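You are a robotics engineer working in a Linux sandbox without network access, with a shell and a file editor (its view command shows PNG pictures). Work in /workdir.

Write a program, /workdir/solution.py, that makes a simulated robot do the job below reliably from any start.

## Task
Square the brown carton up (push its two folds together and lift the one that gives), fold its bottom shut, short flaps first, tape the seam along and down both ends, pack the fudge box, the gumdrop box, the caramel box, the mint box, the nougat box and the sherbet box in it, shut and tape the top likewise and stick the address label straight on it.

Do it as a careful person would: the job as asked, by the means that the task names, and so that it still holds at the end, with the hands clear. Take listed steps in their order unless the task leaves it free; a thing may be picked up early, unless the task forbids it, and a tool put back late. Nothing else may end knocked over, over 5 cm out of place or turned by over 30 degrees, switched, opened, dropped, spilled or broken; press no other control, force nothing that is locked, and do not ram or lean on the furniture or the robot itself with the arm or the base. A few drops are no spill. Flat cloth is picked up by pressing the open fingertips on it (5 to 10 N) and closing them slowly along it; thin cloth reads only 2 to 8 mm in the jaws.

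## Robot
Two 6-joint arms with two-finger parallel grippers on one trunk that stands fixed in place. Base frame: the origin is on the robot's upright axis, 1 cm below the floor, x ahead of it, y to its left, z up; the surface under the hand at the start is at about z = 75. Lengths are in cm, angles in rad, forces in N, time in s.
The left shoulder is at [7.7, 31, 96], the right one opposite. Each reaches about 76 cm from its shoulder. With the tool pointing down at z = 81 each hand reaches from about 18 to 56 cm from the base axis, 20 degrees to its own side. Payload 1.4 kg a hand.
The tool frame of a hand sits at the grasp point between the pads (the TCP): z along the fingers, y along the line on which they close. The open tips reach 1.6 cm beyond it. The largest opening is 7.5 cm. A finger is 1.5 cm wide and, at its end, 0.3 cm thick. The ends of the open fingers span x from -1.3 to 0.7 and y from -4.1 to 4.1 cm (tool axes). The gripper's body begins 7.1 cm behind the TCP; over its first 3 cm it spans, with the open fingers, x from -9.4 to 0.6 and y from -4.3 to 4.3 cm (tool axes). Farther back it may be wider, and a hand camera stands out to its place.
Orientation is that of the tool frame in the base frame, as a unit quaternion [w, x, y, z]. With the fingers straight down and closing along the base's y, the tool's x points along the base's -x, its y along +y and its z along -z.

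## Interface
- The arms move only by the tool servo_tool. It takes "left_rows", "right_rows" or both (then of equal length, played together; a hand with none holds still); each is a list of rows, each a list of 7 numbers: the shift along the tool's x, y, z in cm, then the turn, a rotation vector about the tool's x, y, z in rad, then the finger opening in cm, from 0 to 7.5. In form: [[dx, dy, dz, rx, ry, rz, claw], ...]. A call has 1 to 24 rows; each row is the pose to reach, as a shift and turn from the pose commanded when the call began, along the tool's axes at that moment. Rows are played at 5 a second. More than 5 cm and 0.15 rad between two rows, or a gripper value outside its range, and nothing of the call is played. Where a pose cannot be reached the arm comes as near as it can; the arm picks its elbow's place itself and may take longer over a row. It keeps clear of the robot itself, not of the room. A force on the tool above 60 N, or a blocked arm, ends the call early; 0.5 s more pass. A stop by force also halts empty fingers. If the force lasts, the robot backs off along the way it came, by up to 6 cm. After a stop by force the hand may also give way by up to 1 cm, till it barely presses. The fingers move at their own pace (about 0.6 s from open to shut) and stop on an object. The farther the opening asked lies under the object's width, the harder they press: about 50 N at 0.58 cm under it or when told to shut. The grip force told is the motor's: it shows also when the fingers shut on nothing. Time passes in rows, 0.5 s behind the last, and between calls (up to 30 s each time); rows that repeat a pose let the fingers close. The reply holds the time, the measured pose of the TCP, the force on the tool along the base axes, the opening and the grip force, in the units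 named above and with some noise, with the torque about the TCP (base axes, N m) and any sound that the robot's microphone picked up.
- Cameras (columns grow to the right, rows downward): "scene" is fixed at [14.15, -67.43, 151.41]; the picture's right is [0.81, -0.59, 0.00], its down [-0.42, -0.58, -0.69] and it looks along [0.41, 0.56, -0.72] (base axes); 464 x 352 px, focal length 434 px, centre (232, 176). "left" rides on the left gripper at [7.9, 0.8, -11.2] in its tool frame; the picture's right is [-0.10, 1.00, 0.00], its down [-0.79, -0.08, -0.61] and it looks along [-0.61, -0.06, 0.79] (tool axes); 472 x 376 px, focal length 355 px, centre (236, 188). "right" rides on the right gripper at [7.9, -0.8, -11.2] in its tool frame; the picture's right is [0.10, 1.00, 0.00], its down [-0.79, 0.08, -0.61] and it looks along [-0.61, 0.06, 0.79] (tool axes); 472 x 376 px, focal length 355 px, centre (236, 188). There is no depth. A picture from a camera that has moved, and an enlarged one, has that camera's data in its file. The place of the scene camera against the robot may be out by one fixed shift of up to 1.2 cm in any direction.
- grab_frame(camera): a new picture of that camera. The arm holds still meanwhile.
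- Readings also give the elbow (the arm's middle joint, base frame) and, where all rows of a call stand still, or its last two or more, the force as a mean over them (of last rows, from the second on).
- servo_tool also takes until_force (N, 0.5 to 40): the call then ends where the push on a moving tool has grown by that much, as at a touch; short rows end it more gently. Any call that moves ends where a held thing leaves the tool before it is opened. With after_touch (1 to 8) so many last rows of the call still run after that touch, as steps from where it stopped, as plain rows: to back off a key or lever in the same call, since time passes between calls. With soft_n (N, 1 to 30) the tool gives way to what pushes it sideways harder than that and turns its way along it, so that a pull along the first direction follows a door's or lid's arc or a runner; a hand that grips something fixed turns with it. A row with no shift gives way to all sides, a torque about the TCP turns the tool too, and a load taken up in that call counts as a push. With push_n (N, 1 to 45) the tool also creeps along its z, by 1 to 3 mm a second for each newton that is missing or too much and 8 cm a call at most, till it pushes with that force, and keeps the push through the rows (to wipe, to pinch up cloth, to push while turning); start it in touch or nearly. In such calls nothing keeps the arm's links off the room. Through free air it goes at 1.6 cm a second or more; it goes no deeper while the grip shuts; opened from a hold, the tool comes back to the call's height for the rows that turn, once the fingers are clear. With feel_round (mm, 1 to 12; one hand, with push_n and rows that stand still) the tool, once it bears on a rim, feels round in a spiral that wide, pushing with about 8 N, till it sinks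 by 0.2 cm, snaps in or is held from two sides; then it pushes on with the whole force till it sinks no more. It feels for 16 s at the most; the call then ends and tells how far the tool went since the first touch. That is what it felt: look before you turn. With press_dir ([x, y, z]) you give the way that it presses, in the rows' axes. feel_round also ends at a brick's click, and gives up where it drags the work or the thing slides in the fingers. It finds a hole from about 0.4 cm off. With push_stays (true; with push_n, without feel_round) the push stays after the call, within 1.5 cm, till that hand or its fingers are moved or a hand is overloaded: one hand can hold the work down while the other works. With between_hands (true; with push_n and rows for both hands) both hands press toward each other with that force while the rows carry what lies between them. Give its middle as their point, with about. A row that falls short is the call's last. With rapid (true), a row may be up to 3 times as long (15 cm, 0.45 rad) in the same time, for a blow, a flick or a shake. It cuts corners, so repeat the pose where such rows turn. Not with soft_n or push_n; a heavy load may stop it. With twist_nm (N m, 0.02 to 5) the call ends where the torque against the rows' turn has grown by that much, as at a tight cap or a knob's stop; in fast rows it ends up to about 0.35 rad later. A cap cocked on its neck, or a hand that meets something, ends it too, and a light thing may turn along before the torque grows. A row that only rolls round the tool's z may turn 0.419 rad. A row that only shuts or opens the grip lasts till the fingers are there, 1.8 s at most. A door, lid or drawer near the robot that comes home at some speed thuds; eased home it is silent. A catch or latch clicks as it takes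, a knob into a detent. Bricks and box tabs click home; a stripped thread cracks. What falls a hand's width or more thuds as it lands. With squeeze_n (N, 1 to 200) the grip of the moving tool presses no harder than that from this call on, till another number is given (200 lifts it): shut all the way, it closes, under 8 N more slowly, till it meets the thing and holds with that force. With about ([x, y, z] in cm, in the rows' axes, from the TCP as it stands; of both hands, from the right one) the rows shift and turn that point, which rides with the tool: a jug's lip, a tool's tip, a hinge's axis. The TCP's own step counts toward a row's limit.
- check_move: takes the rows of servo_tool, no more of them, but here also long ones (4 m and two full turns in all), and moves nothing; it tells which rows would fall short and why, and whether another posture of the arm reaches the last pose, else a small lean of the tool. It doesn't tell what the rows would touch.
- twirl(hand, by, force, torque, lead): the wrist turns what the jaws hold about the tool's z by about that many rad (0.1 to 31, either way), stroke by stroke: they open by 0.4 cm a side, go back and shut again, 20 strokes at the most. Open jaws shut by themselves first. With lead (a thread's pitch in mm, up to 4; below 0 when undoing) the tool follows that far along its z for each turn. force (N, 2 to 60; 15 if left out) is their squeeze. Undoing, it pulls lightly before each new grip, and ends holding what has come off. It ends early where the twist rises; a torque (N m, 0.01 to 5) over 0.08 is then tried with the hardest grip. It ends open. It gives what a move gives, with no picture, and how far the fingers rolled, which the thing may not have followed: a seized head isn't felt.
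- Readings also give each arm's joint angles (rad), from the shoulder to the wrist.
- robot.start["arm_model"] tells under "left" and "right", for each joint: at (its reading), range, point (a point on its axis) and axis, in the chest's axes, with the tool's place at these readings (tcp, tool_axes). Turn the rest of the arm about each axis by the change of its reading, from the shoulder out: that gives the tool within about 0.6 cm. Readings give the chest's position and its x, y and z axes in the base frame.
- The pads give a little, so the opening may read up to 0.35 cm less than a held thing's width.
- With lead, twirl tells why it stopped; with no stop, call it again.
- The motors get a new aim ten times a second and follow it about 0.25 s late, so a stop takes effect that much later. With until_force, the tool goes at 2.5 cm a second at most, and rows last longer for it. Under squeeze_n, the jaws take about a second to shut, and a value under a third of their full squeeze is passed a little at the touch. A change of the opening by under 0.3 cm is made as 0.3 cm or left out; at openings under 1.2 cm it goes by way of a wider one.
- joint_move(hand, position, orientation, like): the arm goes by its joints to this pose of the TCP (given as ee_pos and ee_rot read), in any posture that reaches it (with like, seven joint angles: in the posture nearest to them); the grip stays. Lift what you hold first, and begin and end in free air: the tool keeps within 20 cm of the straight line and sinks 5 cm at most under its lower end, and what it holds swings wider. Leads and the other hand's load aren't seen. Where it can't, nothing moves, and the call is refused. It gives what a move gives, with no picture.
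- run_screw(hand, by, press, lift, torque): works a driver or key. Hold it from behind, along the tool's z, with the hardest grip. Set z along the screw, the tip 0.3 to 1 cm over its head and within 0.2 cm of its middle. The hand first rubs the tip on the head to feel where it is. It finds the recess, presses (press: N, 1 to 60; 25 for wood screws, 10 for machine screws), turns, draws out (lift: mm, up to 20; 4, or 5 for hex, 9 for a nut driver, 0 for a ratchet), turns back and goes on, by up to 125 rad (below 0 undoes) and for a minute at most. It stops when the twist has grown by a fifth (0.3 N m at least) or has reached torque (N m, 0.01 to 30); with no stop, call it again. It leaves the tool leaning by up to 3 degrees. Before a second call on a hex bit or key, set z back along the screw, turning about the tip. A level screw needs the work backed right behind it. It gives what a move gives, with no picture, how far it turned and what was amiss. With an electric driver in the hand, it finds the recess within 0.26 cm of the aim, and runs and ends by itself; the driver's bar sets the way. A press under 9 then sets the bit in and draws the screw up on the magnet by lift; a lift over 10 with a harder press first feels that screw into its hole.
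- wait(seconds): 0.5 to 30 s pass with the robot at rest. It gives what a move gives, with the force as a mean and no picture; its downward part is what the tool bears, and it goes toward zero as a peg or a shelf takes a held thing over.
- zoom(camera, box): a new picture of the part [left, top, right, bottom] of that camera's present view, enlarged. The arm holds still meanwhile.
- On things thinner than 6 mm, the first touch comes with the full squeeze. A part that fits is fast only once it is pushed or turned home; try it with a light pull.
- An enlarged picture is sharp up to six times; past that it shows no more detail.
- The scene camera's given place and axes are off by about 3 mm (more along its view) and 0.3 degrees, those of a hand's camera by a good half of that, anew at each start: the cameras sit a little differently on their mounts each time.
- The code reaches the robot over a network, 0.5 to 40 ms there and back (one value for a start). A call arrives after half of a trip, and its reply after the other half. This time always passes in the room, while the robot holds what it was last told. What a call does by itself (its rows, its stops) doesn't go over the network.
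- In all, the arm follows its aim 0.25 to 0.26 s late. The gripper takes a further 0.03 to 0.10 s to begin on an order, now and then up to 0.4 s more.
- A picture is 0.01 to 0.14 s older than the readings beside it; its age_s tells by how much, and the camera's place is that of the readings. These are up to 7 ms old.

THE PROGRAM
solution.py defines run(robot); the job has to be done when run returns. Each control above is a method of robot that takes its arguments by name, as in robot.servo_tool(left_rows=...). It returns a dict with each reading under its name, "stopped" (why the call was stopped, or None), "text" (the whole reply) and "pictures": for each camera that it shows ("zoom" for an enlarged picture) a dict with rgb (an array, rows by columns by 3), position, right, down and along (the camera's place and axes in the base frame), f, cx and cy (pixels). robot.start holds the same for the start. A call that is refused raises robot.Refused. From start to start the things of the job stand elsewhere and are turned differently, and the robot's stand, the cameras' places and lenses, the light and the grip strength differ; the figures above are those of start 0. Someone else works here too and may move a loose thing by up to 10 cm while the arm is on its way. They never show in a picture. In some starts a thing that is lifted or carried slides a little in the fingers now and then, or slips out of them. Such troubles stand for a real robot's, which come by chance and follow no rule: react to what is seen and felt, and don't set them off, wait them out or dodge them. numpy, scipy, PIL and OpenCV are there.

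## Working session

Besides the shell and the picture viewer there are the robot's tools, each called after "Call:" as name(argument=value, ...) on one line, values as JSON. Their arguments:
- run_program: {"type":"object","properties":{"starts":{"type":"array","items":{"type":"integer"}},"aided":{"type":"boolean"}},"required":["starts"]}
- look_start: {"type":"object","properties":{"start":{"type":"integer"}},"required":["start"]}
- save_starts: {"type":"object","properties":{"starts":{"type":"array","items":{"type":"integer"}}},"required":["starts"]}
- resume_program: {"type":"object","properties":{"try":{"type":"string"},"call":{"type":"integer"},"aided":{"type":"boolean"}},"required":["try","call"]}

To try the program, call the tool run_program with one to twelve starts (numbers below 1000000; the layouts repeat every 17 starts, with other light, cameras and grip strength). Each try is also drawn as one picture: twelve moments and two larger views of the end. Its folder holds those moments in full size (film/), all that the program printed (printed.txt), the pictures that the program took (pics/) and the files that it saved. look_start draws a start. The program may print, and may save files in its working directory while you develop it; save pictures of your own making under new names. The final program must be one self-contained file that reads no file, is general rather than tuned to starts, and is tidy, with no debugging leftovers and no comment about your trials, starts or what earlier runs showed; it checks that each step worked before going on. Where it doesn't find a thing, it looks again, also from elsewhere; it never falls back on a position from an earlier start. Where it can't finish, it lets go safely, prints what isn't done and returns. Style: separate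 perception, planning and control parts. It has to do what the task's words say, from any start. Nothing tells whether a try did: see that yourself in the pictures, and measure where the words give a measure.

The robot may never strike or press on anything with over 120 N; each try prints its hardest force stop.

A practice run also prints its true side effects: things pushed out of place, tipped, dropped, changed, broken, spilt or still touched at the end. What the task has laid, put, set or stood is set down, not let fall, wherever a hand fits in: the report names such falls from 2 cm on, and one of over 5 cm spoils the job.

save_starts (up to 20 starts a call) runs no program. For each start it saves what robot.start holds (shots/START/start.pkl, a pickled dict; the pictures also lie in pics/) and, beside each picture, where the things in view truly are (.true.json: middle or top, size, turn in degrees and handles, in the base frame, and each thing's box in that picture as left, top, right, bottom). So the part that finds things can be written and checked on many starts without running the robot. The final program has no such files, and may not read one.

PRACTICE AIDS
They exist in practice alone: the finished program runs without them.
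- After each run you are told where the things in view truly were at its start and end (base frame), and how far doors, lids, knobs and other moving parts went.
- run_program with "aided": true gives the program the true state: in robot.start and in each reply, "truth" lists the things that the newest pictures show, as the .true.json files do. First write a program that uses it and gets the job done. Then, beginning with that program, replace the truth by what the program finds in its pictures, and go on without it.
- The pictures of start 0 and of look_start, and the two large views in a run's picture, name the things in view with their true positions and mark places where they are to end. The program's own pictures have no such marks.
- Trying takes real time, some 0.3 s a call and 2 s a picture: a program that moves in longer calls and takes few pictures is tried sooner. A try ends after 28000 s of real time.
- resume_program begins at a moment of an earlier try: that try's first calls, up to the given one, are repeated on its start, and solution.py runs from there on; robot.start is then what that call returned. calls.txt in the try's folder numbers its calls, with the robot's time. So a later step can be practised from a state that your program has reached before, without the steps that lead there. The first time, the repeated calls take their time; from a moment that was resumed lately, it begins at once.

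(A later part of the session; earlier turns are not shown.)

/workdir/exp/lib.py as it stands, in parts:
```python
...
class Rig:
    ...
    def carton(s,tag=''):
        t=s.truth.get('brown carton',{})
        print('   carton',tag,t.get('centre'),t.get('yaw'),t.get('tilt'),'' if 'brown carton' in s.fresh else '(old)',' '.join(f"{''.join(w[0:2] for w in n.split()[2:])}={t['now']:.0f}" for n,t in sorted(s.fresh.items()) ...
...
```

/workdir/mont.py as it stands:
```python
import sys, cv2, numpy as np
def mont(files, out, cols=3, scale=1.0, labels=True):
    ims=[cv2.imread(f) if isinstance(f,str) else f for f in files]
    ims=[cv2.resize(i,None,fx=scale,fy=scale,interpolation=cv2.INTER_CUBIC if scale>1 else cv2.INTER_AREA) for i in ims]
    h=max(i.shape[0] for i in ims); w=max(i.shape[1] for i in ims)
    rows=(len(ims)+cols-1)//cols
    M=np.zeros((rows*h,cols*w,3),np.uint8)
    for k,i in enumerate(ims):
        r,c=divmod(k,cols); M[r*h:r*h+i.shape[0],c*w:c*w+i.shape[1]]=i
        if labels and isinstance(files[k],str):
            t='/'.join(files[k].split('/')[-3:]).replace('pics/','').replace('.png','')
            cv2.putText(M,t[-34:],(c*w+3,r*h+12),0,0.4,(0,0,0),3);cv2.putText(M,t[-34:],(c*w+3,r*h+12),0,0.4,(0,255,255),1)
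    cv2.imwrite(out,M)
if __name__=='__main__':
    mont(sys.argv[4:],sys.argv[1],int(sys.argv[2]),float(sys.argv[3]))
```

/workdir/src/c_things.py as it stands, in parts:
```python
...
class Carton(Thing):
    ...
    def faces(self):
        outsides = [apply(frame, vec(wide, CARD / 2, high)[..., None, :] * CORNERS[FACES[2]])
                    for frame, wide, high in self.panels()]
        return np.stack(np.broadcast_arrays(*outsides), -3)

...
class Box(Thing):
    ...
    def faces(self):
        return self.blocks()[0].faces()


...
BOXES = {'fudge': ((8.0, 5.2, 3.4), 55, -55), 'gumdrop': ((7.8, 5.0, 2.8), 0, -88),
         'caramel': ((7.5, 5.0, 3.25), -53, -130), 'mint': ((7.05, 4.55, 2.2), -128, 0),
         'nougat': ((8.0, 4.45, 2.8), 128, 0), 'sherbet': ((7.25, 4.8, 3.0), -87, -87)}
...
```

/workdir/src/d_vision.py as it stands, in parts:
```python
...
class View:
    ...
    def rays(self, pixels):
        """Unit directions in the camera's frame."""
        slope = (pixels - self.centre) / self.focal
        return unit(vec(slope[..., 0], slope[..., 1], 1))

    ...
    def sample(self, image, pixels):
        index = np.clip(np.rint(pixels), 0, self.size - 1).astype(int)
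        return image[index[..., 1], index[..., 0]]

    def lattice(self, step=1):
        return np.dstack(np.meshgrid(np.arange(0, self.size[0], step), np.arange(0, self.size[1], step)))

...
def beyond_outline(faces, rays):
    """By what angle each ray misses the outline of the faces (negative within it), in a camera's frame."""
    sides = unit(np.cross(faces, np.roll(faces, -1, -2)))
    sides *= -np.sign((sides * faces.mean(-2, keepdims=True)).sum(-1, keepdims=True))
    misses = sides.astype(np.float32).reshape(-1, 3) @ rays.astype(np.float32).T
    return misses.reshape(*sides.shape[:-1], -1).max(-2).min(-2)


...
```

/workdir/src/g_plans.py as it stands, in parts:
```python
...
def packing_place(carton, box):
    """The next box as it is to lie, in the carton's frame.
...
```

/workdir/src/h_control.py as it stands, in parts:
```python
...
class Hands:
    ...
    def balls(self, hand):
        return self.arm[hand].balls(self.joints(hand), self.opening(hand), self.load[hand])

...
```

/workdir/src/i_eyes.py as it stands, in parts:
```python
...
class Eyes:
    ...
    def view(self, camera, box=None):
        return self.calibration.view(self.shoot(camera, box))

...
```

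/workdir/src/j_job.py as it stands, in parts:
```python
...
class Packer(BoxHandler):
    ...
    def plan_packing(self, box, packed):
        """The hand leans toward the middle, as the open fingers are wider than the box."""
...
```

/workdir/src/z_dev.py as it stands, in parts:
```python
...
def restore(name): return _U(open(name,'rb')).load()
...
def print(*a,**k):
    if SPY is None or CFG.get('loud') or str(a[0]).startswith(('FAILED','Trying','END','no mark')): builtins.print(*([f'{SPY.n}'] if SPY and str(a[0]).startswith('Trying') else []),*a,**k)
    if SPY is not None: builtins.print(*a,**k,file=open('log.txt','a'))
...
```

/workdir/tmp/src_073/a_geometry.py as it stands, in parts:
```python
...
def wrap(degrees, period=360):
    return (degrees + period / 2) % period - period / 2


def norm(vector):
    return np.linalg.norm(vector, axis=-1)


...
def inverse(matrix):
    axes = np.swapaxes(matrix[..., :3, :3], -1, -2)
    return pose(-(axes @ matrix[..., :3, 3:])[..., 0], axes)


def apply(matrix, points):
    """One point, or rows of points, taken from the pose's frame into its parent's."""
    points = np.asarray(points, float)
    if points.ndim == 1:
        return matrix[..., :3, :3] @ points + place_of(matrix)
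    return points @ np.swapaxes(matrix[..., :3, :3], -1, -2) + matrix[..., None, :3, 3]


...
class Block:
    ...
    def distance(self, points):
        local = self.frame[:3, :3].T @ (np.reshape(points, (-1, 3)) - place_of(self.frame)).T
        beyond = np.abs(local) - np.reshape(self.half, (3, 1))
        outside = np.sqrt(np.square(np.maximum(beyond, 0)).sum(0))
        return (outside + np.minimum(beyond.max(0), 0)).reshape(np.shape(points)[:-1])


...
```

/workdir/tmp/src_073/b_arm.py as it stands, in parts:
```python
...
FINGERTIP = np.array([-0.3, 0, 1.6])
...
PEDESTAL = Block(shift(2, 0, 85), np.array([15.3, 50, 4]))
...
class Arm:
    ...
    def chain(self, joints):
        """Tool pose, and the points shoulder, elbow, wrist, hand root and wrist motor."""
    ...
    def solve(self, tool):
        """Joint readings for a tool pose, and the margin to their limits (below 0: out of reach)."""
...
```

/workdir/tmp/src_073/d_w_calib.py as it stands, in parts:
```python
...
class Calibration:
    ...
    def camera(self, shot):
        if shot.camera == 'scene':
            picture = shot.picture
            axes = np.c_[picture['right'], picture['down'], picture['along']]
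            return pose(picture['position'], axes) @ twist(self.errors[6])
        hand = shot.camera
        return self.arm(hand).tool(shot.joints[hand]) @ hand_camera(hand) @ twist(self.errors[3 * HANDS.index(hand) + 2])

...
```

```bash
cd /workdir && sed -n 401,720p src/j_*.py
```

```text
        hovers = pose(carton.way(*grid([0, 3, -3], [-5, -4, -3], 0))) @ astride
        hands.travel('left', hovers[np.minimum(hands.arm['left'].solve(hovers)[1], 0.05).argmax()], self.room())
        hands.move(left=[astride, first @ shift(y=2 * np.sign(first[2, 1]))], step=1)
        hands.gap['left'] = 2
        hands.move(left=first, step=0.7)
        hands.pinch('left')
        hands.move(left=tools, step=0.7, turn=0.05)
        self.place.carton = replace(carton.moved_to(goal.frame), lying=False)
        hands.unpinch('left', clear)
        self.eyes.look_at_carton(x=3, y=3, yaw=8, corner=6, F=8)

    def lay_on_side(self):
        """A quarter turn between two fingertips."""
        hands, carton = self.hands, self.place.carton
        goal = plan_rolling_spot(self.place, self.spot)
        paths = {hand: plan_roll(hands.arm[hand], hand, carton, goal, self.room(carton)) for hand in HANDS}
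        ways = unit(apply(paths['right'], FINGERTIP) - apply(paths['left'], FINGERTIP))
        hands.grip(left=0, right=0)
        self.give_way('left', paths['right'][:1])
        for hand in ('right', 'left'):
            hands.travel(hand, paths[hand][0], self.room())
        aims = {hand: [hands.pressing(hand, tool, -ROLLING_SQUEEZE * SIDE[hand] * way) for tool, way in zip(paths[hand], ways)]
                for hand in HANDS}
        hands.move(**{hand: [paths[hand][1], aims[hand][1]] for hand in HANDS}, step=0.7)
        hands.move(**{hand: aims[hand][2:-1] for hand in HANDS}, step=0.7)
        self.place.carton = goal
        hands.move(**{hand: paths[hand][-2:] for hand in HANDS}, step=0.7)
        self.eyes.look_at_carton(x=3, y=3, yaw=6)

class Folder(Erector):
    """Folds the flaps of the standing carton's upper end."""
    CREASE = 50         # a fresh crease is too stiff for a push; pinched and bent this far, it gives
    CREASED = 15        # it then stays bent by more than this
    OVERBEND = 152      # from this far in, a flap springs back to about shut

    def plan_crease(self, hand, name, carton, room):
        """Take the flap where it is, bring the carton into the given state, bend the flap and ease it back."""
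        states = folding(carton, name, self.CREASE)
        return plan_pinch(self.hands.arm[hand], name, [(np.eye(4), self.place.carton), *states, states[-2]], room)

    def bend(self, hand, name, tools):
        hands = self.hands
        *tools, back, clear = tools
        hands.move(**{hand: [hands.pressing(hand, tool, -3 * UP) for tool in tools]}, step=1, turn=0.07)
        hands.wait(3)
        hands.move(**{hand: back}, step=1)
        self.place.carton = replace(self.place.carton, **{name: sprung_back(self.CREASE)})
        hands.unpinch(hand, clear)

    def crease(self, hand, name, carton=None):
        carton = carton or self.place.carton
        bending = self.take_flap(hand, self.plan_crease(hand, name, carton, self.room_for(hand, self.place.carton)))
        self.place.carton = carton
        self.bend(hand, name, bending)

    def crease_and_square(self):
        """The left hand holds a long flap, so that the right one can pull the walls square as it begins on its flap."""
        carton, arms = self.place.carton, self.hands.arm
        square = carton.opened_to(90)
        room = self.room(carton)
        room = replace(room, balls=arms['right'].swept(self.plan_crease('right', 'R', square, room), PINCH_GAP))
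        clear, = self.take_flap('left', plan_pinch(arms['left'], 'F', [(np.eye(4), carton)], room))
        self.crease('right', 'R', square)
        self.hands.unpinch('left', clear)

    def plan_push(self, hand, name, states, rooms, across):
        """The poses of a push on a short flap, and the aims that give it the force needed."""
        tools = plan_flap_push(self.hands.arm[hand], hand, name, states, rooms, across)
        return tools, np.array([self.hands.pressing(hand, tool, force * state.flap_frame(name)[:3, 1])
                                for tool, force, state in zip(tools, (0, 1, 3, 3, 3, 3, 3.5), states)])

    def push_short_flaps(self, left, right, across=0., last_room=None):
        """Both at once, so that the carton stays put; gives the aims of each hand, which stays at the last."""
        hands, carton = self.hands, self.place.carton
        angles = np.minimum(np.linspace(min(carton.L, carton.R, 70) + 18, left, 6)[:, None], (left, right))
        states, room = [carton] + [replace(carton, L=now[0], R=now[1]) for now in angles], self.room(carton)
        tools, left_aims = self.plan_push('left', 'L', states, [room] * len(states), 0)
        rooms = [replace(room, balls=hands.arm['left'].swept(tool)) for tool in tools]
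        if last_room:
            rooms[-1] = replace(last_room, balls=tuple(map(np.concatenate, zip(rooms[-1].balls, last_room.balls))))
        aims = {'left': left_aims, 'right': self.plan_push('right', 'R', states, rooms, across)[1]}
        hands.grip(left=0, right=0)
        self.give_way('left', aims['right'][:1])
        for hand in ('right', 'left'):
            hands.travel(hand, aims[hand][0], self.room())
        hands.move(**{hand: aims[hand][1:] for hand in HANDS}, step=1, turn=0.1)
        hands.wait(6)
        return aims

    def shut_short_flaps(self):
        aims = self.push_short_flaps(self.OVERBEND, self.OVERBEND)
        self.hands.move(**{hand: aims[hand][-2::-1] for hand in HANDS}, step=1.5)
        self.place.carton = replace(self.place.carton, corner=90, L=90, R=90)

    def fold_short_bottom_flaps(self):
        self.shape(lambda carton: carton.R > self.CREASED, self.crease_and_square, corner=4, R=15)
        self.shape(lambda carton: carton.L > self.CREASED, lambda: self.crease('right', 'L'), corner=4, L=15)
        self.shape(lambda carton: min(carton.L, carton.R) > 80, self.shut_short_flaps, L=12, R=12)

    def shut_and_hold_short_flaps(self):
        """The boxes keep the right flap from being pushed far in, so the right hand stays on it."""
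        hands, shut = self.hands, replace(self.place.carton, L=90, R=94)
        if hands.holding_down['right']:
            self.lift_off('right', hands.tool('right'), 11)
            self.place.carton = replace(self.place.carton, R=sprung_back(shut.R))
        arm, room = hands.arm['left'], self.room(self.place.carton)
        to_come = [*plan_pinch(arm, 'F', folding(shut, 'F', self.CREASE), room),
                   *plan_flap_press(arm, replace(shut, F=sprung_back(self.CREASE)), 'F', room)]
        aims = self.push_short_flaps(self.OVERBEND, shut.R, -3.8, replace(room, balls=arm.swept(to_come, PINCH_GAP)))
        hands.holding_down['right'] = True
        hands.move(left=aims['left'][-2::-1], step=1.5)
        self.place.carton = shut

    def fold_short_top_flaps(self):
        self.shape(lambda carton: carton.R > self.CREASED, lambda: self.crease('right', 'R'), R=12)
        self.shape(lambda carton: carton.L > self.CREASED, lambda: self.crease('right', 'L'), L=12)
        self.shape(lambda carton: carton.L > 75 and self.hands.holding_down['right'], self.shut_and_hold_short_flaps, L=12)

    def fold_long_top_flaps(self):
        self.fold_long_flap('F', self.place.carton)
        self.lift_off('right', self.hands.tool('right'), 11)
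        self.fold_long_flap('N', self.packing_spot)

    def press_flap(self, name):
        """The pad grips, so it can press plumb and does not push the carton away."""
        hands, carton = self.hands, self.place.carton
        hover, *tools, clear = plan_flap_press(hands.arm['left'], carton, name, self.room_for('left', carton))
        self.give_way('right', tools)
        hands.grip(left=PINCH_GAP)
        hands.travel('left', hover, self.room())
        hands.move(left=[hands.pressing('left', tool, -force * UP) for tool, force in zip(tools, (0, 0, 4, 8, 10, 12))], step=0.8)
        hands.wait(6)
        hands.move(left=[*tools[:-4:-1], clear], step=1.2)
        self.place.carton = replace(carton, **{name: sprung_back(90)})

    def fold_long_flap(self, name, spot):
        self.shape(lambda carton: getattr(carton, name) > self.CREASED,
                   lambda: self.crease('left', name, self.place.carton.moved_to(spot.frame)), **{name: 12})
        self.shape(lambda carton: getattr(carton, name) > 45, lambda: self.press_flap(name), **{name: 12})

    def fold_long_bottom_flaps(self):
        for name in 'FN':
            self.fold_long_flap(name, self.spot)


class Taper(GunHandler):
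    """Runs one strip of tape up the right end, along the seam and down the left end."""

    def roller(self):
        """The roller's place in the carton's frame, with heights counted from the shut flaps."""
        carton = self.place.carton
        return apply(inverse(carton.frame) @ self.hands.tool('right') @ inverse(self.grasp), Gun.ROLLER) - carton.top * UP

    def roller_aim(self, along, up, dip, push=0., press=0.):
        carton = self.place.carton
        return self.bearing_gun(pose(carton.way(*self.trim)) @ gun_on_seam(carton, along, carton.top + up, dip),
                                carton.way(push, 0, -press))

    def roll(self, *stations):
        """Lead the roller through the stations, then learn how far it has strayed from the seam."""
        self.hands.move(right=[self.roller_aim(*station) for station in stations], step=1, turn=0.08)
        self.trim[1] -= 0.5 * np.clip(self.roller()[1], -0.6, 0.6)

    def gun_room(self, stations):
        """The room for the left hand while the gun goes through the stations."""
        carton = self.place.carton
        tools = [self.roller_aim(*station[:count]) for station in stations for count in (3, 5)]
        return replace(self.room(carton), balls=self.hands.arm['right'].swept(tools, 2.2, self.hands.load['right']))

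    def tape_first_half(self):
        hands, carton, radius = self.hands, self.place.carton, Gun.ROLLER_RADIUS
        wall = carton.end + radius
        hold = plan_seam_hold(hands.arm['left'], carton, self.gun_room([(wall, radius, FIRST_DIP), (2, radius, FIRST_DIP)]))
        self.hold_down(hold, 16, OPEN, 7)
        self.place.carton = carton = replace(carton, N=90, F=90)
        self.roll((wall + 2, -TAB, FIRST_DIP))
        self.roll((wall + 1, -TAB, FIRST_DIP))
        self.roll((wall, -TAB, FIRST_DIP), (wall, -TAB, FIRST_DIP, -5.5))
        self.roll((wall, 1 - TAB, FIRST_DIP, -5.5, -1), (wall, -0.5, FIRST_DIP, -5.5, -1))
        edge = self.roller()[0] - radius
        self.roll((wall, -0.5, FIRST_DIP, -2.5, -1), (wall, radius, FIRST_DIP, -2.5, -1))
        for push in (-3, -3.5, -4):
            if self.roller()[0] > edge + 0.1:
                self.roll((wall, radius + 0.3, FIRST_DIP, push, -1))
        along = min(self.roller()[0], edge - 0.4)
        self.roll((along, radius, FIRST_DIP, -0.7, 9))
        for along in np.linspace(along, 2, 3)[1:]:
            self.roll((along, radius, FIRST_DIP, -1, 9))
        self.lift_off('left', hold, 4)

    def tape_second_half(self):
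        hands, carton, radius = self.hands, self.place.carton, Gun.ROLLER_RADIUS
        wall = carton.end + radius
        stations = [(along, radius, dip) for along, dip in np.linspace((2, FIRST_DIP), (0.6 - carton.end, LAST_DIP), 5)]
        room = self.gun_room(stations + [(-wall, -TAB, LAST_DIP)]).plus(carton.blocks())
        hold, = plan_touch(hands.arm['left'], [carton.frame @ shift(-8, 6.8, carton.top)], room, -18 * UP)
        self.hold_down(hold, 18, 0, 4)
        for station in stations[1:]:
            self.roll((*station, -1, 9))
        along, _, top = self.roller() - radius * UP
        self.roll((along, radius, LAST_DIP), (-wall - 0.5, radius, LAST_DIP))
        self.roll((-wall - 0.5, top - 1.7, LAST_DIP))
        self.roll((-wall, top - 1.7, LAST_DIP, 5.5, 0.5))
        self.roll((-wall, top + 1 - TAB, LAST_DIP + 1, 5.5, 1))
        self.roll((-wall, top - TAB, 55, 5.5, 0.5))
        self.roll((-wall, top - TAB, 55), (-wall - 3, top - TAB, 55))
        self.roll((-wall - 4, 7, 70))
        self.lift_off('left', hold, 4)

    def lay_strip(self):
        hands, self.trim = self.hands, np.zeros(3)
        hands.travel('left', ASIDE['left'], self.room())
        with self.carrying_gun(True, self.gun_rest):
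            hands.travel('right', self.roller_aim(self.place.carton.end + 6, -TAB, FIRST_DIP), self.room(), step=3)
            self.tape_first_half()
            self.tape_second_half()
            hands.travel('left', ASIDE['left'], self.room())

    def tape(self):
        self.shape(lambda carton: min(carton.N, carton.F) > 80 and self.eyes.look_at_tape(), self.lay_strip, N=14, F=14)


class Labeller(Worker):
    """Sticks the label on the carton's top. Its glue takes only where it is pressed."""
    RUB = 7

    def take_label(self, pick):
        hands, label = self.hands, self.place.label
        hands.grip(right=4)
        hands.travel('right', pose(label.way(-4.5, 0, 0)) @ pick, self.room())
        if not self.eyes.still_there('right', label, lambda view: like_paper(view, label)):
            raise Trouble('the label has been moved')
        hands.move(right=pick, step=1)
        hands.pinch('right')
        hands.move(right=peeling(label, pick, [2, 4, 6, 9.5]), step=0.6)

    def lay_label(self, goal, put):
        """Unroll it from its far end, again if it comes to lie askew; gives it as it lies, and the pinch."""
        hands, heights = self.hands, [8.5, 6.2, 5, 4, 3, 2, 1]
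        self.give_way('left', [put])
        hands.travel('right', peeling(goal, put, heights[0] + 2), self.room().plus(self.place.carton.blocks(), spare=5), step=3)
        for tries_left in (2, 1, 0):
            hands.move(right=peeling(goal, put, heights), step=0.6)
            label = self.eyes.look_at_laid_label(replace(goal, bent=18))
            if label.is_near(goal, 1, 2.5) or not tries_left:
                return replace(label, bent=0), put
            hands.move(right=peeling(goal, put, heights[::-1]), step=0.6)
            put = goal.frame @ inverse(label.frame) @ put

    def stick_label(self):
        hands = self.hands
        self.eyes.look_at_carton()
        self.eyes.look_at_label()
        goal, pick, put, pin = plan_labelling(hands.arm, self.place)
        self.take_label(pick)
        label, put = self.lay_label(goal, put)
        pin = fingertip_at(label.point(LABEL_PIN, 0, label.height), pin)
        self.hold_down(pin, 8, 0, 4)
        hands.gap['right'], hands.pinching['right'] = 1.4, False
        hands.move(right=pose(label.way([0, 0, 0, -2, -4, -4], 0, [1.3, 1.5, 1.5, 1.8, 2.5, 6])) @ put, step=0.5)
        self.lift_off('left', pin, 4)
        return label

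    def rub_label_on(self, label):
        """Stroke it with the left fingertip, away from where it already sticks and from its middle line outward."""
        hands = self.hands
        self.clear_hands()
        label = self.eyes.look_at_laid_label(label)
        corners = label.face @ pose(rectangle(label.LENGTH + 1, label.WIDTH - 1))
        tool = plan_touch(hands.arm['left'], corners, self.room(), -self.RUB * UP, slippery=True)[0]
        hands.travel('left', fingertip_at(label.point(LABEL_PIN, 0, label.height + 4), tool), self.room())
        for across in (0, 1.5, -1.5, 3, -3):
            tools = fingertip_at(label.point([5, 5, 5, -6, -6], [0, 0, across, across, across], label.height), tool)
            above = shift(z=1.8) @ tools
            hands.move(left=[above[0], *hands.pressing('left', tools, -self.RUB * UP), above[-1]], step=0.9)
        hands.draw_back('left', 4, UP)

    def label(self):
        label = self.persist(self.stick_label)
        self.persist(lambda: self.rub_label_on(label))
        if abs(wrap(self.eyes.look_at_laid_label(label).yaw - self.eyes.look_at_carton().yaw, 180)) > 6:
            raise Trouble('the label is askew')


class Job(Folder, Packer, Taper, Labeller):

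    def steps(self):
        return [('look over the table', self.survey),
                ('lay the tape gun ready', self.ready_gun),
                ('make room for the carton', self.gather_boxes),
                ('square the carton up', self.square_up),
                ('stand it bottom up', lambda: self.stand_up(self.spot)),
                ('fold the short bottom flaps', self.fold_short_bottom_flaps),
                ('fold the long bottom flaps', self.fold_long_bottom_flaps),
                ('tape the bottom', self.tape),
                ('lay the carton on its side', self.lay_on_side),
                ('stand it on its bottom', lambda: self.stand_up(self.packing_spot)),
                *((f'pack the {name} box', lambda name=name: self.pack(name)) for name in BOXES),
                ('fold the short top flaps', self.fold_short_top_flaps),
                ('fold the long top flaps', self.fold_long_top_flaps),
                ('tape the top', self.tape),
                ('stick the label on', self.label),
                ('put the tape gun back', self.return_gun),
                ('take the hands clear', self.clear_hands)]


def run(robot):
    job = Job(robot)
    steps = job.steps()
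    for index, (_, step) in enumerate(steps):
        try:
            step()
        except Trouble as trouble:
            job.let_go()
            print(f'Stopped, as {trouble}. Not done: ' + '; '.join(what for what, _ in steps[index:]))
            return
    print('The carton is packed, taped and labelled.')
```

```bash
cd /workdir && echo '{}' > dev.json && cat S.py | head -40; cat lk.py; cat tmp/lc.py; cat tmp/lb.py; cat ed.py; ls runs/074_start1 | head -40
```

```text
import glob,pickle,json,time,sys,os
for _f in sorted(glob.glob('/workdir/src/[a-z]_*.py')): exec(compile(open(_f).read(),_f,'exec'))
from mont import mont
np.set_printoptions(precision=2,suppress=True,linewidth=170)
def shot(s):
    T={}
    for f in glob.glob(f'/workdir/shots/{s}/pics/*.true.json'):
        for t in json.load(open(f))['things']: T[t['name']]=t
    return pickle.load(open(f'/workdir/shots/{s}/start.pkl','rb')),T
def draw(view,things,base=None,col=(255,255,0)):
    im=np.clip(np.exp(view.level)-4,0,255).astype(np.uint8)[...,::-1].copy() if base is None else base
    if base is None: im[cv2.morphologyEx(view.hidden.astype(np.uint8),cv2.MORPH_GRADIENT,np.ones((2,2)))>0]=(255,0,255)
    for t in things:
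        if t is None: continue
        for q in view.project(t.faces()): cv2.polylines(im,[np.clip(q*16,-1e6,1e6).astype(np.int32)],True,col,1,cv2.LINE_AA,4)
    return im
def grey3(a): return np.repeat(((a+1)*127).astype(np.uint8)[...,None],3,2)
"""lk.py RUN[:start] call... [L]: montage of logged looks with the result drawn -> tmp/m.png (L: likeness too)"""
from S import *
rows=[]; like='L' in sys.argv
for n in sys.argv[1:]:
    if n=='L': continue
    if ':' in n or not rows and n[0]=='0': d=sorted(glob.glob('runs/'+n.replace(':','_start')+('' if ':' in n else '*')))[-1]; continue
    L=restore(f'{d}/look{int(n):04d}.pkl'); ims=[]; lk=[]; r=L['r']
    if not hasattr(r,'faces'): r={'look_at_gun':L['before'].gun,'look_at_label':L['before'].label}.get(L['name'],L['before'].carton)
    for s in L['shots'][-3:]:
        v=L['cal'].view(s); ims.append(cv2.resize(draw(v,[r],s.picture['rgb'][...,::-1].copy()),(330,260)))
        if like:
            l=sight_carton(v).likeness if isinstance(r,Carton) else like_gun(v) if isinstance(r,Gun) else like_paper(v,r) if isinstance(r,Label) else like_box(v.beside(L['before'].carton),L['a'][0],r.place)
            lk.append(cv2.resize(draw(v,[r],np.dstack([np.uint8(127*(l+1))]*3)),(330,260)))
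    for im in (ims,lk):
        if im: rows.append(np.hstack(im+[im[0]*0]*(3-len(im))))
cv2.imwrite('tmp/m.png',np.vstack(rows))
from S import *
from multiprocessing import Pool
def truth_of(L):
    t=true_carton(L['truth'])
    if t is None: return None
    m,yaw,tilt,A=t; m=apply(L['G'],m); b=L['before'].carton
    c=replace(b,x=m[0],y=m[1],yaw=b.yaw+wrap(yaw+bearing(L['G'][:3,0])-b.yaw,180),lying=tilt>45,corner=A['rw'] if np.isfinite(A['rw']) else b.corner)
    if c.lying and c.other_end_shut: c=c.moved_to(c.frame@shift(y=-c.flap/2))
    return c
def one(p):
    L=restore(p)
    if L['name']!='look_at_carton' or L['r'] is None: return
    S=[sight_carton(L['cal'].view(s)) for s in L['shots']]; c=L['r']; t=truth_of(L)
    M=np.array([misfit(c,s) for s in S]); e=(np.hypot(c.x-t.x,c.y-t.y),abs(c.yaw-t.yaw),abs(c.corner-t.corner),c.lying!=t.lying) if t else (np.nan,)*4
    return M[:,0].sum()/M[:,1].sum(),p[5:].replace('_start',':').replace('/look','@')[:-4],np.round(M[:,0]/np.maximum(M[:,1],1),2),np.round(e,1)
if __name__=='__main__':
    R=sorted([r for r in Pool(2).map(one,sorted(p for a in sys.argv[1:] for p in glob.glob(f'runs/{a}*/look*.pkl'))) if r],key=lambda r:r[0])
    bad=lambda r:r[3][0]>1 or r[3][1]>3.5 or r[3][2]>6 or r[3][3]
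    print(len(R),'good misfit pct',np.percentile([r[0] for r in R if not bad(r)],[50,80,90,100]))
    for r in R:
        if (bad(r) or r[0]>.04) and r[0]<.3: print('%.3f'%r[0],*r[1:],'BAD' if bad(r) else '')
"""box look errors: lb.py glob"""
from S import *
import glob,sys
for p in sorted(sum((glob.glob(f'runs/{a}*/look*.pkl') for a in sys.argv[1:]),[])):
    d=restore(p)
    if d['name']!='look_at_box' or d['r'] is None: continue
    n=d['a'][0]; t=d['truth'].get(n+' box'); b=d['r']
    if t: print(p[5:8],p[-8:-4],n,'err',apply(inverse(b.middle)@d['G'],t['centre']).round(1),'yaw %.0f'%wrap(b.yaw-t['yaw']-90,180),b.place[:2].round(1),round(b.yaw),'%.2f'%(b.size[0]/t['size'][1]))
"""rep(file, old, new) / redef(file, name, text): edit helpers"""
import re,glob
def _f(f): return glob.glob(f'/workdir/src/{f}*.py')[0] if '/' not in f else f
def rep(f,a,b):
    f=_f(f); s=open(f).read(); assert s.count(a)==1,(f,s.count(a),a[:70]); open(f,'w').write(s.replace(a,b))
def redef(f,name,text):
    f=_f(f); L=open(f).read().split('\n'); I=[i for i,l in enumerate(L) if re.match(rf'\s*(def|class) {name}\b',l)]; assert len(I)==1,(f,name,I); i=I[0]
    ind=len(L[i])-len(L[i].lstrip()); j=i+1
    while j<len(L) and (not L[j].strip() or len(L[j])-len(L[j].lstrip())>ind): j+=1
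    if text.strip():
        while not L[j-1].strip(): j-=1
    L[i:j]=text.strip('\n').split('\n') if text.strip() else []; open(f,'w').write('\n'.join(L))
def add(f,text,method=False):
    f=_f(f); s=open(f).read().rstrip('\n'); open(f,'w').write(s+('\n\n' if method else '\n\n\n')+text.strip('\n')+'\n\n\n')
calls.txt
dbg0240.png
fail.pkl
film
film.png
log.txt
look0075.pkl
look0081.pkl
look0103.pkl
look0121.pkl
look0147.pkl
look0156.pkl
look0178.pkl
look0200.pkl
look0209.pkl
look0231.pkl
mark0.json
mark0.pkl
pics
printed.txt
solution.py
```

```bash
cd /workdir && export PYTHONPATH=$PYTHONPATH:. OMP_NUM_THREADS=1 OPENBLAS_NUM_THREADS=1 && cat > tmp/hue.py <<'E'
from S import *
# hue of the gun and of the boxes in the logged looks
def hues(v,thing):
    seen=apply(inverse(v.frame),thing.faces()); px=v.lattice(2).reshape(-1,2)
    m=(beyond_outline(seen,v.rays(px))*norm(seen).mean()<-0.3)&~v.sample(v.hidden,px)
    t=v.sample(v.tint,px[m]); t=t[norm(t)>0.25]
    return np.degrees(np.arctan2(t[:,1],t[:,0])),norm(t)
for d in sorted(glob.glob('runs/074_*'))+sorted(glob.glob('runs/06[1-3]*')):
    done=0
    for p in sorted(glob.glob(d+'/look*.pkl')):
        try: L=restore(p)
        except Exception as e: continue
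        if L.get('name')=='look_at_gun':
            g=L['r'] or L['before'].gun; out=[]
            for s in L['shots'][-2:]:
                v=L['cal'].view(s); h,n=hues(v,g)
                if len(h): out.append(f"{s.camera} hue {np.percentile(h,[15,50,85]).round()} sat {np.median(n):.2f} grey {v.grey.round(2)} brown {v.brown.round(2)}")
            print(p[5:],*out,sep=' | '); break
E
python tmp/hue.py; ls runs | tail -50 | tr '\n' ' '
```

```text
074_start0/look0066.pkl | right hue [-7. -4. -3.] sat 0.90 grey [-0.05  0.03] brown [ 0.21 -0.27] | scene hue [-6. -5. -5.] sat 1.10 grey [-0.1  -0.03] brown [ 0.23 -0.31]
074_start1/look0075.pkl | right hue [-20. -18. -15.] sat 0.97 grey [ 0.05 -0.02] brown [ 0.16 -0.31] | scene hue [-23. -21. -17.] sat 1.09 grey [ 0.02 -0.03] brown [ 0.17 -0.35]
074_start2/look0066.pkl | right hue [-14. -11.  -9.] sat 0.95 grey [ 0.1  -0.05] brown [ 0.2  -0.31] | scene hue [-8. -7. -5.] sat 1.05 grey [ 0.04 -0.05] brown [ 0.22 -0.3 ]
074_start3/look0068.pkl | right hue [-4. -3. -2.] sat 1.06 grey [ 0.01 -0.  ] brown [ 0.19 -0.37] | scene hue [-10.  -8.  -6.] sat 0.97 grey [ 0.02 -0.11] brown [ 0.19 -0.43]
074_start4/look0066.pkl | right hue [1. 2. 3.] sat 0.81 grey [-0.01  0.05] brown [ 0.2  -0.26] | scene hue [-14. -14. -12.] sat 0.85 grey [ 0.02 -0.03] brown [ 0.17 -0.3 ]
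074_start5/look0066.pkl | right hue [-0.  0.  1.] sat 1.06 grey [ 0.01 -0.06] brown [ 0.21 -0.37] | scene hue [-2. -2. -1.] sat 0.91 grey [ 0.1  -0.01] brown [ 0.18 -0.32]
061_start13/look0319.pkl | right hue [-9. -7. -5.] sat 0.74 grey [ 0.   -0.12] brown [ 0.2  -0.43] | scene hue [-7. -6. -5.] sat 0.93 grey [0.09 0.03] brown [ 0.19 -0.38]
038_start13 039_start5 040_start13 041_start13 043_start0 043_start11 043_start12 043_start3 044_start11 044_start14 044_start19 044_start25 044_start27 044_start33 045_start13 046_start13 047_start13 048_start13 049_start13 050_start13 051_start13 052_start13 053_start13 054_start13 055_start13 056_start13 057_start13 058_start13 059_start13 060_start13 061_start13 062_start13 063_start13 064_start13 065_start13 066_start13 067_start13 068_start13 069_start13 070_start13 071_start13 072_start13 073_start13 074_start0 074_start1 074_start2 074_start3 074_start4 074_start5 075_start5 
```

```bash
cd /workdir && export PYTHONPATH=$PYTHONPATH:. OMP_NUM_THREADS=1 OPENBLAS_NUM_THREADS=1 && cat > tmp/hue2.py <<'E'
from S import *
def hues(v,thing):
    seen=apply(inverse(v.frame),thing.faces()); px=v.lattice(2).reshape(-1,2)
    m=(beyond_outline(seen,v.rays(px))*norm(seen).mean()<-0.3)&~v.sample(v.hidden,px)
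    t=v.sample(v.tint,px[m]); n=len(t); t=t[norm(t)>0.25]
    return np.degrees(np.arctan2(t[:,1],t[:,0])),norm(t),n
from collections import defaultdict
R=defaultdict(list)
for d in sorted(glob.glob('runs/074_*'))+sorted(glob.glob('runs/068*')):
    seen=set()
    for p in sorted(glob.glob(d+'/look*.pkl')):
        try: L=restore(p)
        except Exception as e: continue
        if L.get('name')=='look_at_box' and L['r'] is not None and L['a'][0] not in seen:
            n=L['a'][0]; seen.add(n); out=[]
            for s in L['shots'][-2:]:
                v=L['cal'].view(s); h,m,tot=hues(v,L['r'])
                o=s.camera[0]
                for H in BOXES[n][1:]:
                    k=np.abs(wrap(h-H))<28
                    o+=f" {np.median(wrap(h[k]-H)):+.0f}/{np.median(m[k]):.1f}({k.sum()/max(tot,1):.2f})" if k.sum()>5 else ' -'
                out.append(o)
            R[n].append(d[-2:]+' '+' '.join(out))
for n in R: print(n,BOXES[n][1:]); [print('   ',r) for r in R[n]]
E
python tmp/hue2.py; python tmp/lb.py 074
```

```text
fudge (55, -55)
    t0 l +1/0.5(0.35) +24/0.4(0.03) s +0/0.9(0.53) +19/0.7(0.05)
    t2 l -3/0.9(0.37) +2/0.8(0.06) s -4/0.3(0.04) -
    t3 l -0/0.8(0.50) +22/0.7(0.04) s -2/0.8(0.54) +12/0.6(0.05)
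    t4 l +1/0.5(0.28) +22/0.3(0.02) s -4/0.6(0.51) +5/0.6(0.05)
    t5 l -3/0.7(0.30) - s -2/0.6(0.54) +7/0.6(0.05)
    13 l -3/0.8(0.40) +8/0.7(0.06) s - -7/0.4(1.00)
mint (-128, 0)
    t0 l -1/0.7(0.48) +2/1.0(0.19) s +0/1.0(0.61) +7/1.0(0.19)
    t2 l -6/0.6(0.39) -10/0.7(0.21) s -3/0.8(0.54) -14/1.0(0.16)
    t3 l +4/0.9(0.54) +9/1.1(0.22) s +2/0.8(0.49) -3/1.0(0.22)
    t5 l -2/0.7(0.52) -12/1.0(0.19) s -3/0.7(0.62) -12/0.8(0.16)
    13 l +3/0.8(0.62) -6/0.7(0.11) s - -
caramel (-53, -130)
    t0 l +10/0.9(0.83) +2/0.8(0.05) s +10/1.0(0.86) +6/0.9(0.05)
    t2 l -6/1.1(0.81) -4/0.5(0.04) s -11/1.5(0.82) -2/1.0(0.06)
    t3 l +15/0.9(0.79) +5/0.9(0.07) s -0/1.1(0.81) +4/0.8(0.06)
    t4 r +7/0.8(0.84) +3/0.8(0.06) s -9/0.9(0.58) -
    13 l -2/0.4(0.56) +6/0.5(0.07) s -7/0.4(0.87) +18/0.6(0.02)
nougat (128, 0)
    t0 r +5/0.8(0.73) +5/1.1(0.05) s - -
    t3 l +9/0.7(0.60) +14/1.2(0.06) s +2/0.7(0.66) +1/0.8(0.09)
    t4 r -1/0.7(0.55) -3/1.1(0.09) s -9/0.7(0.61) -15/1.1(0.07)
    t5 l -3/0.7(0.61) -13/1.0(0.08) s -1/0.6(0.67) -11/0.8(0.07)
    13 l -4/0.6(0.77) -2/0.8(0.04) s -3/0.7(0.66) +2/0.8(0.05)
gumdrop (0, -88)
    t2 l -12/0.5(0.27) -5/0.3(0.05) s -20/1.3(0.51) +3/1.1(0.08)
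    t3 l +12/1.1(0.35) +1/0.6(0.06) s -1/0.9(0.56) +3/0.6(0.07)
    t4 l -7/0.7(0.42) -4/0.5(0.07) s -22/1.1(0.53) -2/0.7(0.07)
    13 l -6/0.9(0.50) -9/0.3(0.03) s -8/1.3(0.49) +26/0.4(0.21)
sherbet (-87, -87)
    t3 l +9/1.1(0.26) +9/1.1(0.26) s +7/1.3(0.48) +7/1.3(0.48)
    t4 l +4/0.9(0.45) +4/0.9(0.45) s +2/1.2(0.42) +2/1.2(0.42)
    t5 l -3/1.1(0.32) -3/1.1(0.32) s +6/1.0(0.56) +6/1.0(0.56)
    13 l -11/0.3(0.03) -11/0.3(0.03) s +23/0.4(1.00) +23/0.4(1.00)
074 0087 fudge err [0.1 0.2 0. ] yaw -1 [38.9 13.4] 86 0.99
074 0104 mint err [-0.4 -0.1 -0. ] yaw -0 [53.5 20.4] -48 1.01
074 0119 caramel err [-0.4  0.2 -0. ] yaw 0 [68.3 16.4] 15 1.00
074 0135 nougat err [-0.3 -0.  -0. ] yaw -1 [74.2 -2.8] -73 0.99
074 0145 nougat err [ 0.  -0.3  0. ] yaw 0 [74.1 -2.1] -73 0.98
074 0159 nougat err [ 0.4 -0.2  0.1] yaw 5 [72.7 -1.3] -68 0.95
074 0170 nougat err [-0.1 -0.1 -0. ] yaw 1 [72.2 -1.2] -73 0.99
074 0180 nougat err [-0.  -0.1  0. ] yaw -0 [71.6 -0.7] -74 0.99
074 0189 nougat err [ 0.  -0.1 -0. ] yaw -1 [70.7 -0. ] -75 0.99
074 0103 fudge err [-0.   0.1  0. ] yaw 1 [20.6 23.5] -28 1.03
074 0122 fudge err [0.3 0.1 0. ] yaw 1 [20.3 19.9] -35 1.02
074 0139 gumdrop err [ 0.1 -0.1  0. ] yaw -0 [37.6 18.9] 68 1.01
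074 0154 mint err [ 0.  -0.1  0. ] yaw -0 [47.8 25.3] 108 1.00
074 0169 caramel err [-0.1 -0.   0. ] yaw -0 [49.7 11.3] -6 0.99
074 0089 gumdrop err [0.5 0.2 0. ] yaw 1 [27.7 15. ] -80 1.01
074 0107 fudge err [-0.3 -0.3  0.1] yaw 1 [41.  34.7] -3 0.98
074 0400 fudge err [-0.6 -0.1  0.1] yaw -1 [42.4 57.2] 35 0.96
074 0422 gumdrop err [-0.5 -0.2  0. ] yaw -1 [30.5 58.8] 47 1.00
074 0443 caramel err [-0.2  0.4  0. ] yaw 0 [46.3 46.9] 117 0.99
074 0463 mint err [-0.  -0.5  0. ] yaw 1 [56.5 37.8] -43 1.00
074 0483 nougat err [-0.1 -0.5  0. ] yaw -1 [30.1 36.5] 5 0.99
074 0500 nougat err [-0.2 -0.4  0.1] yaw -1 [30.2 36.4] 5 0.98
074 0518 nougat err [-0.2 -0.5  0.1] yaw -1 [30.1 36.5] 5 0.98
074 0536 nougat err [-0.2 -0.4  0.1] yaw -0 [30.2 36.4] 6 0.98
074 0556 nougat err [-0.1 -0.5  0. ] yaw -1 [30.1 36.4] 5 0.99
074 0574 nougat err [-0.2 -0.3  0.1] yaw -1 [30.2 37.7] 22 0.98
074 0598 sherbet err [ 0.1 -0.4  0.1] yaw 0 [57.4 48.1] -83 0.99
074 0603 sherbet err [ 0.1 -0.3  0. ] yaw 0 [57.3 48.1] -83 1.01
074 0621 sherbet err [ 1. -0.  0.] yaw 3 [35.4 60.9] -129 1.01
074 0087 fudge err [ 0.1 -0.1  0.1] yaw -1 [30.6  7.8] 108 0.99
074 0104 gumdrop err [-0.   0.1 -0. ] yaw 0 [42.6  8.8] -10 0.99
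074 0119 sherbet err [0.1 0.2 0.1] yaw -1 [55.1 23.2] 70 1.00
074 0136 nougat err [-0.1 -0.1 -0. ] yaw 0 [59.4  2.4] 106 0.97
074 0153 caramel err [-0.1 -0.2  0. ] yaw -1 [ 63.  -11.2] -1 0.99
074 0087 fudge err [-0.2  0.1  0. ] yaw -0 [30.4 22.6] 84 0.99
074 0105 mint err [-0.  0.  0.] yaw 0 [42.1 18.9] 35 0.99
074 0120 nougat err [-0.1 -0.2  0. ] yaw 1 [56.1 12.4] -12 0.98
074 0135 sherbet err [-0.2  0.2  0. ] yaw 0 [65.1 27.1] 80 1.00
```

```bash
cd /workdir && cat lg; ./lg 074:3 392 470 | cut -c1-190
```

```text
#!/bin/bash
# lg RUN:start [from to] : log lines between calls
d=$(ls -d /workdir/runs/${1/:/_start} | tail -1)
awk -v a=${2:-0} -v b=${3:-99999} '{n=$1; gsub(/[^0-9]/,"",n); if ($1 ~ /^\[?[0-9]+\]?$/) c=n+0; if (c>=a && c<=b) print}' $d/log.txt | sed 's/^ *//; s/  */ /g' | cut -c1-${4:-190}
395 see(40.9,3.9,-32) c91 F2 | T(40.8,3.5,-32) t0 c88 bt4
#9 stand it on it @395 1s
400 fudge (42.4,57.2,35) [7.5 4.9 3.2] (array([ 0.4, 0.4, -0.1]), -1, [5.1, 7.8, 3.3])
[407] heard: crack
417 see(40.8,3.8,-32) c92 F2 | T(40.8,3.5,-32) t0 c88 bt4
417 in: f[ 7.8 3.2 -2.8]-1/0
#10 pack the fudge @417 3s
422 gumdrop (30.5,58.8,47) [7.6 4.9 2.7] (array([ 0.2, 0.5, -0. ]), -1, [4.9, 7.6, 2.7])
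438 see(40.9,3.6,-32) c92 F2 | T(40.8,3.5,-32) t0 c88 bt4
438 in: f[ 7.8 3.2 -2.8]-1/0 g[ 0.3 -2.5 -3.1]-0/0
#11 pack the gumdr @438 2s
443 caramel (46.3,46.9,117) [7.2 4.8 3.1] (array([ 0.3, 0.4, -0. ]), 0, [4.9, 7.3, 3.1])
458 see(40.9,3.7,-32) c92 F2 | T(40.8,3.5,-32) t0 c88 bt4
458 in: f[ 7.8 3.6 -2.8]-1/0 g[ 0.3 -2.5 -3.1]-1/0 c[ 8.4 -3.1 -2.9]1/0
#12 pack the caram @458 3s
463 mint (56.5,37.8,-43) [6.8 4.4 2.1] (array([ 0.4, 0.4, -0. ]), 1, [4.4, 6.8, 2.1])
```

```bash
cd /workdir && sed -n 401,412p runs/074_start3/calls.txt | cut -c1-330; echo; ./lg 074:3 470 800 | cut -c1-170; sed -n 484,495p runs/074_start3/calls.txt | cut -c1-250
```

```text
401 768.2 s servo_tool
402 769.2 s servo_tool
403 773.8 s servo_tool
404 774.5 s servo_tool
405 774.5 s grab_frame
406 775.9 s servo_tool
407 779.4 s servo_tool
408 781.0 s servo_tool
409 784.3 s servo_tool
410 787.2 s servo_tool
411 790.3 s servo_tool
412 791.9 s servo_tool

478 see(41.0,3.5,-32) c92 F2 | T(40.8,3.5,-32) t0 c88 bt4
478 in: f[ 7.7 4. -2.8]-6/0 g[ 0.3 -2.5 -3.1]-1/0 c[ 8.4 -3.1 -2.9]1/0 m[ 0.5 3. -2. ]-5/34
#13 pack the mint @478 3s
483 nougat (30.1,36.5,5) [7.7 4.3 2.7] (array([ 0.1, 0.5, -0. ]), -1, [4.3, 7.8, 2.7])
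[488] left hand out of reach, approached as far as the arm can: row 1 (row 1: the arm would meet the robot's body; short by 1.0 cm and 0.0 rad)
Trying again: the nougat box is not well in the hand
500 nougat (30.2,36.4,5) [7.6 4.3 2.7] (array([ 0.2, 0.5, -0.1]), -1, [4.3, 7.8, 2.7])
[506] left hand out of reach, approached as far as the arm can: row 4 (row 4: the arm would meet the robot's body; short by 0.6 cm and 0.0 rad)
Trying again: the nougat box is not well in the hand
[516] left hand out of reach, approached as far as the arm can: row 8 (row 8: joint 4 at its end (1 is at the shoulder); short by 1.1 cm and 0.14 
518 nougat (30.1,36.5,5) [7.6 4.3 2.7] (array([ 0.1, 0.5, -0.1]), -1, [4.3, 7.8, 2.7])
[524] left hand out of reach, approached as far as the arm can: row 6 (row 6: the arm would meet the robot's body; short by 0.8 cm and 0.0 rad)
Trying again: the nougat box is not well in the hand
[529] left hand out of reach, approached as far as the arm can: row 8 (row 8: joint 4 at its end (1 is at the shoulder); short by 1.3 cm and 0.035
[532] left hand out of reach, approached as far as the arm can: row 3 (row 3: joint 4 at its end (1 is at the shoulder); short by 1.8 cm and 0.14 
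[534] left hand out of reach, approached as far as the arm can: row 1 (row 1: joint 4 at its end (1 is at the shoulder); short by 0.3 cm and 0.105
536 nougat (30.2,36.4,6) [7.7 4.3 2.7] (array([ 0.2, 0.4, -0.1]), 0, [4.3, 7.8, 2.7])
Trying again: the nougat box is not well in the hand
[548] left hand out of reach, approached as far as the arm can: row 3 (row 3: joint 4 at its end (1 is at the shoulder); short by 2.1 cm and 0.122
[549] left hand out of reach, approached as far as the arm can: row 1 (row 1: joint 4 at its end (1 is at the shoulder); short by 1.5 cm and 0.07 
556 nougat (30.1,36.4,5) [7.7 4.3 2.7] (array([ 0.1, 0.5, -0. ]), -1, [4.3, 7.8, 2.7])
[562] left hand out of reach, approached as far as the arm can: row 3 (row 3: the arm would meet the robot's body; short by 0.6 cm and 0.0 rad)
Trying again: the nougat box is not well in the hand
574 nougat (30.2,37.7,22) [7.7 4.3 2.7] (array([ 0.1, 0.4, -0.1]), -1, [4.3, 7.8, 2.7])
[585] stopped in row 4 (left hand): the held thing left the tool; the commanded pose is now the measured one
Trying again: a move was stopped: stopped in row 4 (left hand): the held thing left the tool; the commanded pose is now the measured one
593 see(40.9,3.5,-32) c92 F2 | T(40.8,3.5,-32) t0 c88 bt4
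593 in: f[ 7.7 4. -2.8]-6/0 g[ 0.3 -2.5 -3.1]-1/0 c[ 8.4 -3.1 -2.9]1/0 m[ 0.4 3.1 -2. ]-4/34 n[7.9 3.4 0.2]2/0
#14 pack the nouga @593 11s
598 sherbet (57.4,48.1,-83) [6.9 4.6 2.9] (array([ 0.4, 0.1, -0.1]), 0, [4.7, 7.0, 2.9])
603 sherbet (57.3,48.1,-83) [7.1 4.7 2.9] (array([ 0.3, 0.1, -0. ]), 0, [4.7, 7.0, 2.9])
621 sherbet (35.4,60.9,-129) [7.1 4.7 2.9] (array([ 0.7, 0.8, -0. ]), 3, [4.7, 7.0, 2.9])
636 see(41.0,3.9,-33) c91 F2 | T(40.8,3.5,-32) t0 c88 bt4
636 in: f[ 7.7 4. -2.8]-6/0 g[ 0.3 -2.5 -3.1]-1/0 c[ 8.4 -3.1 -2.9]1/0 m[ 0.4 3.1 -2. ]-4/34 n[7.9 3.7 0.2]-1/0 s[ 7.4 -2.5 0.1]-2/0
#15 pack the sherb @636 8s
652 see(38.1,5.2,-36) c91 R3 F2 | T(38.0,5.2,-35) t0 c89 bt4
665 see(36.6,6.1,-38) c91 R2 F2 | T(36.5,6.0,-38) t0 c89 bt4
678 see(35.4,6.9,-39) c91 R2 F2 | T(35.3,6.6,-40) t0 c89 bt4
FAILED fold the short top flaps 678 Trouble('it did not work in several tries') until:1917 < shape:1921 < fold_short_top_flaps:2390 < run:2721
679 end T(35.3,6.6,-40) t0 c89 bt4
484 912.4 s servo_tool
485 915.4 s servo_tool
486 916.1 s servo_tool
487 916.1 s grab_frame
488 916.9 s servo_tool
489 923.3 s servo_tool
490 924.8 s servo_tool
491 926.3 s servo_tool
492 927.3 s servo_tool
493 928.8 s servo_tool
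494 929.5 s servo_tool
495 930.9 s servo_tool
```

```bash
cd /workdir && export PYTHONPATH=$PYTHONPATH:. OMP_NUM_THREADS=1 OPENBLAS_NUM_THREADS=1 && ls runs/074_start3/pics | wc -l; ls runs/074_start3/pics | sed -n 1,6p; awk 'NR>1{d=$2-p; if ($4=="servo_tool" && q=="servo_tool" && r=="grab_frame" && NR>395) printf "%d:%.1f ", $1, d} {p=$2; r=q; q=$4}' runs/074_start3/calls.txt; echo; cat > tmp/t1.py <<'E'
from S import *
J=restore('runs/074_start3/mark13.pkl')[0]
L=restore('runs/074_start3/look0483.pkl'); box=L['r']; J.place.boxes['nougat']=box
packed=packing_place(J.place.carton,box)
pick,load,entry,put=J.plan_packing(box,packed)
arm=J.hands.arm['left']; q,m=arm.solve(pick); print(q,m,inverse(box.frame)@pick)
mid,rad=arm.balls(q,7.5); print((PEDESTAL.distance(mid)-rad).round(1)); print(arm.chain(q)[1])
J=restore('runs/074_start3/mark12.pkl')[0]
L=restore('runs/074_start3/look0463.pkl'); box=L['r']; J.place.boxes['mint']=box
packed=packing_place(J.place.carton,box)
pick,load,entry,put=J.plan_packing(box,packed)
print(packed); print(inverse(box.frame)@pick); print(inverse(J.place.carton.frame)@put); print(apply(inverse(J.place.carton.frame)@entry,FINGERTIP))
E
python tmp/t1.py
```

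```text
362
000_left.json
000_left.png
000_right.json
000_right.png
000_scene.json
000_scene.png
407:3.5 428:3.7 449:3.7 469:4.1 489:6.4 507:6.2 525:6.2 543:3.1 563:6.6 581:3.4 611:3.6 626:3.7 
[ 0.05  0.15  2.77 -0.29 -0.37 -0.27] 0.28036901314824236 [[-0.78 -0.4   0.48  0.43]
 [-0.24  0.9   0.37 -0.37]
 [-0.58  0.17 -0.8   2.52]
 [ 0.    0.    0.    1.  ]]
[14.  19.2 24.5 29.7 25.1 20.6 16.1 11.9  8.3  6.8 13.3  7.2  8.1 10.8 13.2  6.8  9.3  6.   4.9  3.7  2.6  1.5 -0.5 10.  14.5  8.5 13.   9.4 13.9 10.6 14.9 11.7 15.8]
(array([ 7.68, 30.13, 96.37]), array([ 11.64,  30.3 , 122.47]), array([22.77, 30.6 , 99.84]), array([26.45, 30.7 , 93.42]), array([32.09, 30.88, 96.66]))
Box(x=np.float64(-0.2384417284435334), y=np.float64(2.7995598203905043), table=0.6, yaw=0, scale=np.float64(0.9668394814903316), shape=(7.05, 4.55, 2.2))
[[-0.95  0.    0.31  0.86]
 [ 0.    1.    0.    0.  ]
 [-0.31  0.   -0.95  1.91]
 [ 0.    0.    0.    1.  ]]
[[-0.99 -0.    0.16  0.91]
 [ 0.02  0.99  0.12  2.59]
 [-0.16  0.12 -0.98  3.27]
 [ 0.    0.    0.    1.  ]]
[[ 4.92  1.48 21.99]
 [ 4.39  1.66 19.09]
 [ 3.87  1.85 16.2 ]
 [ 3.36  2.03 13.33]
 [ 2.87  2.21 10.46]
 [ 2.39  2.4   7.61]
 [ 1.93  2.58  4.76]]
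```

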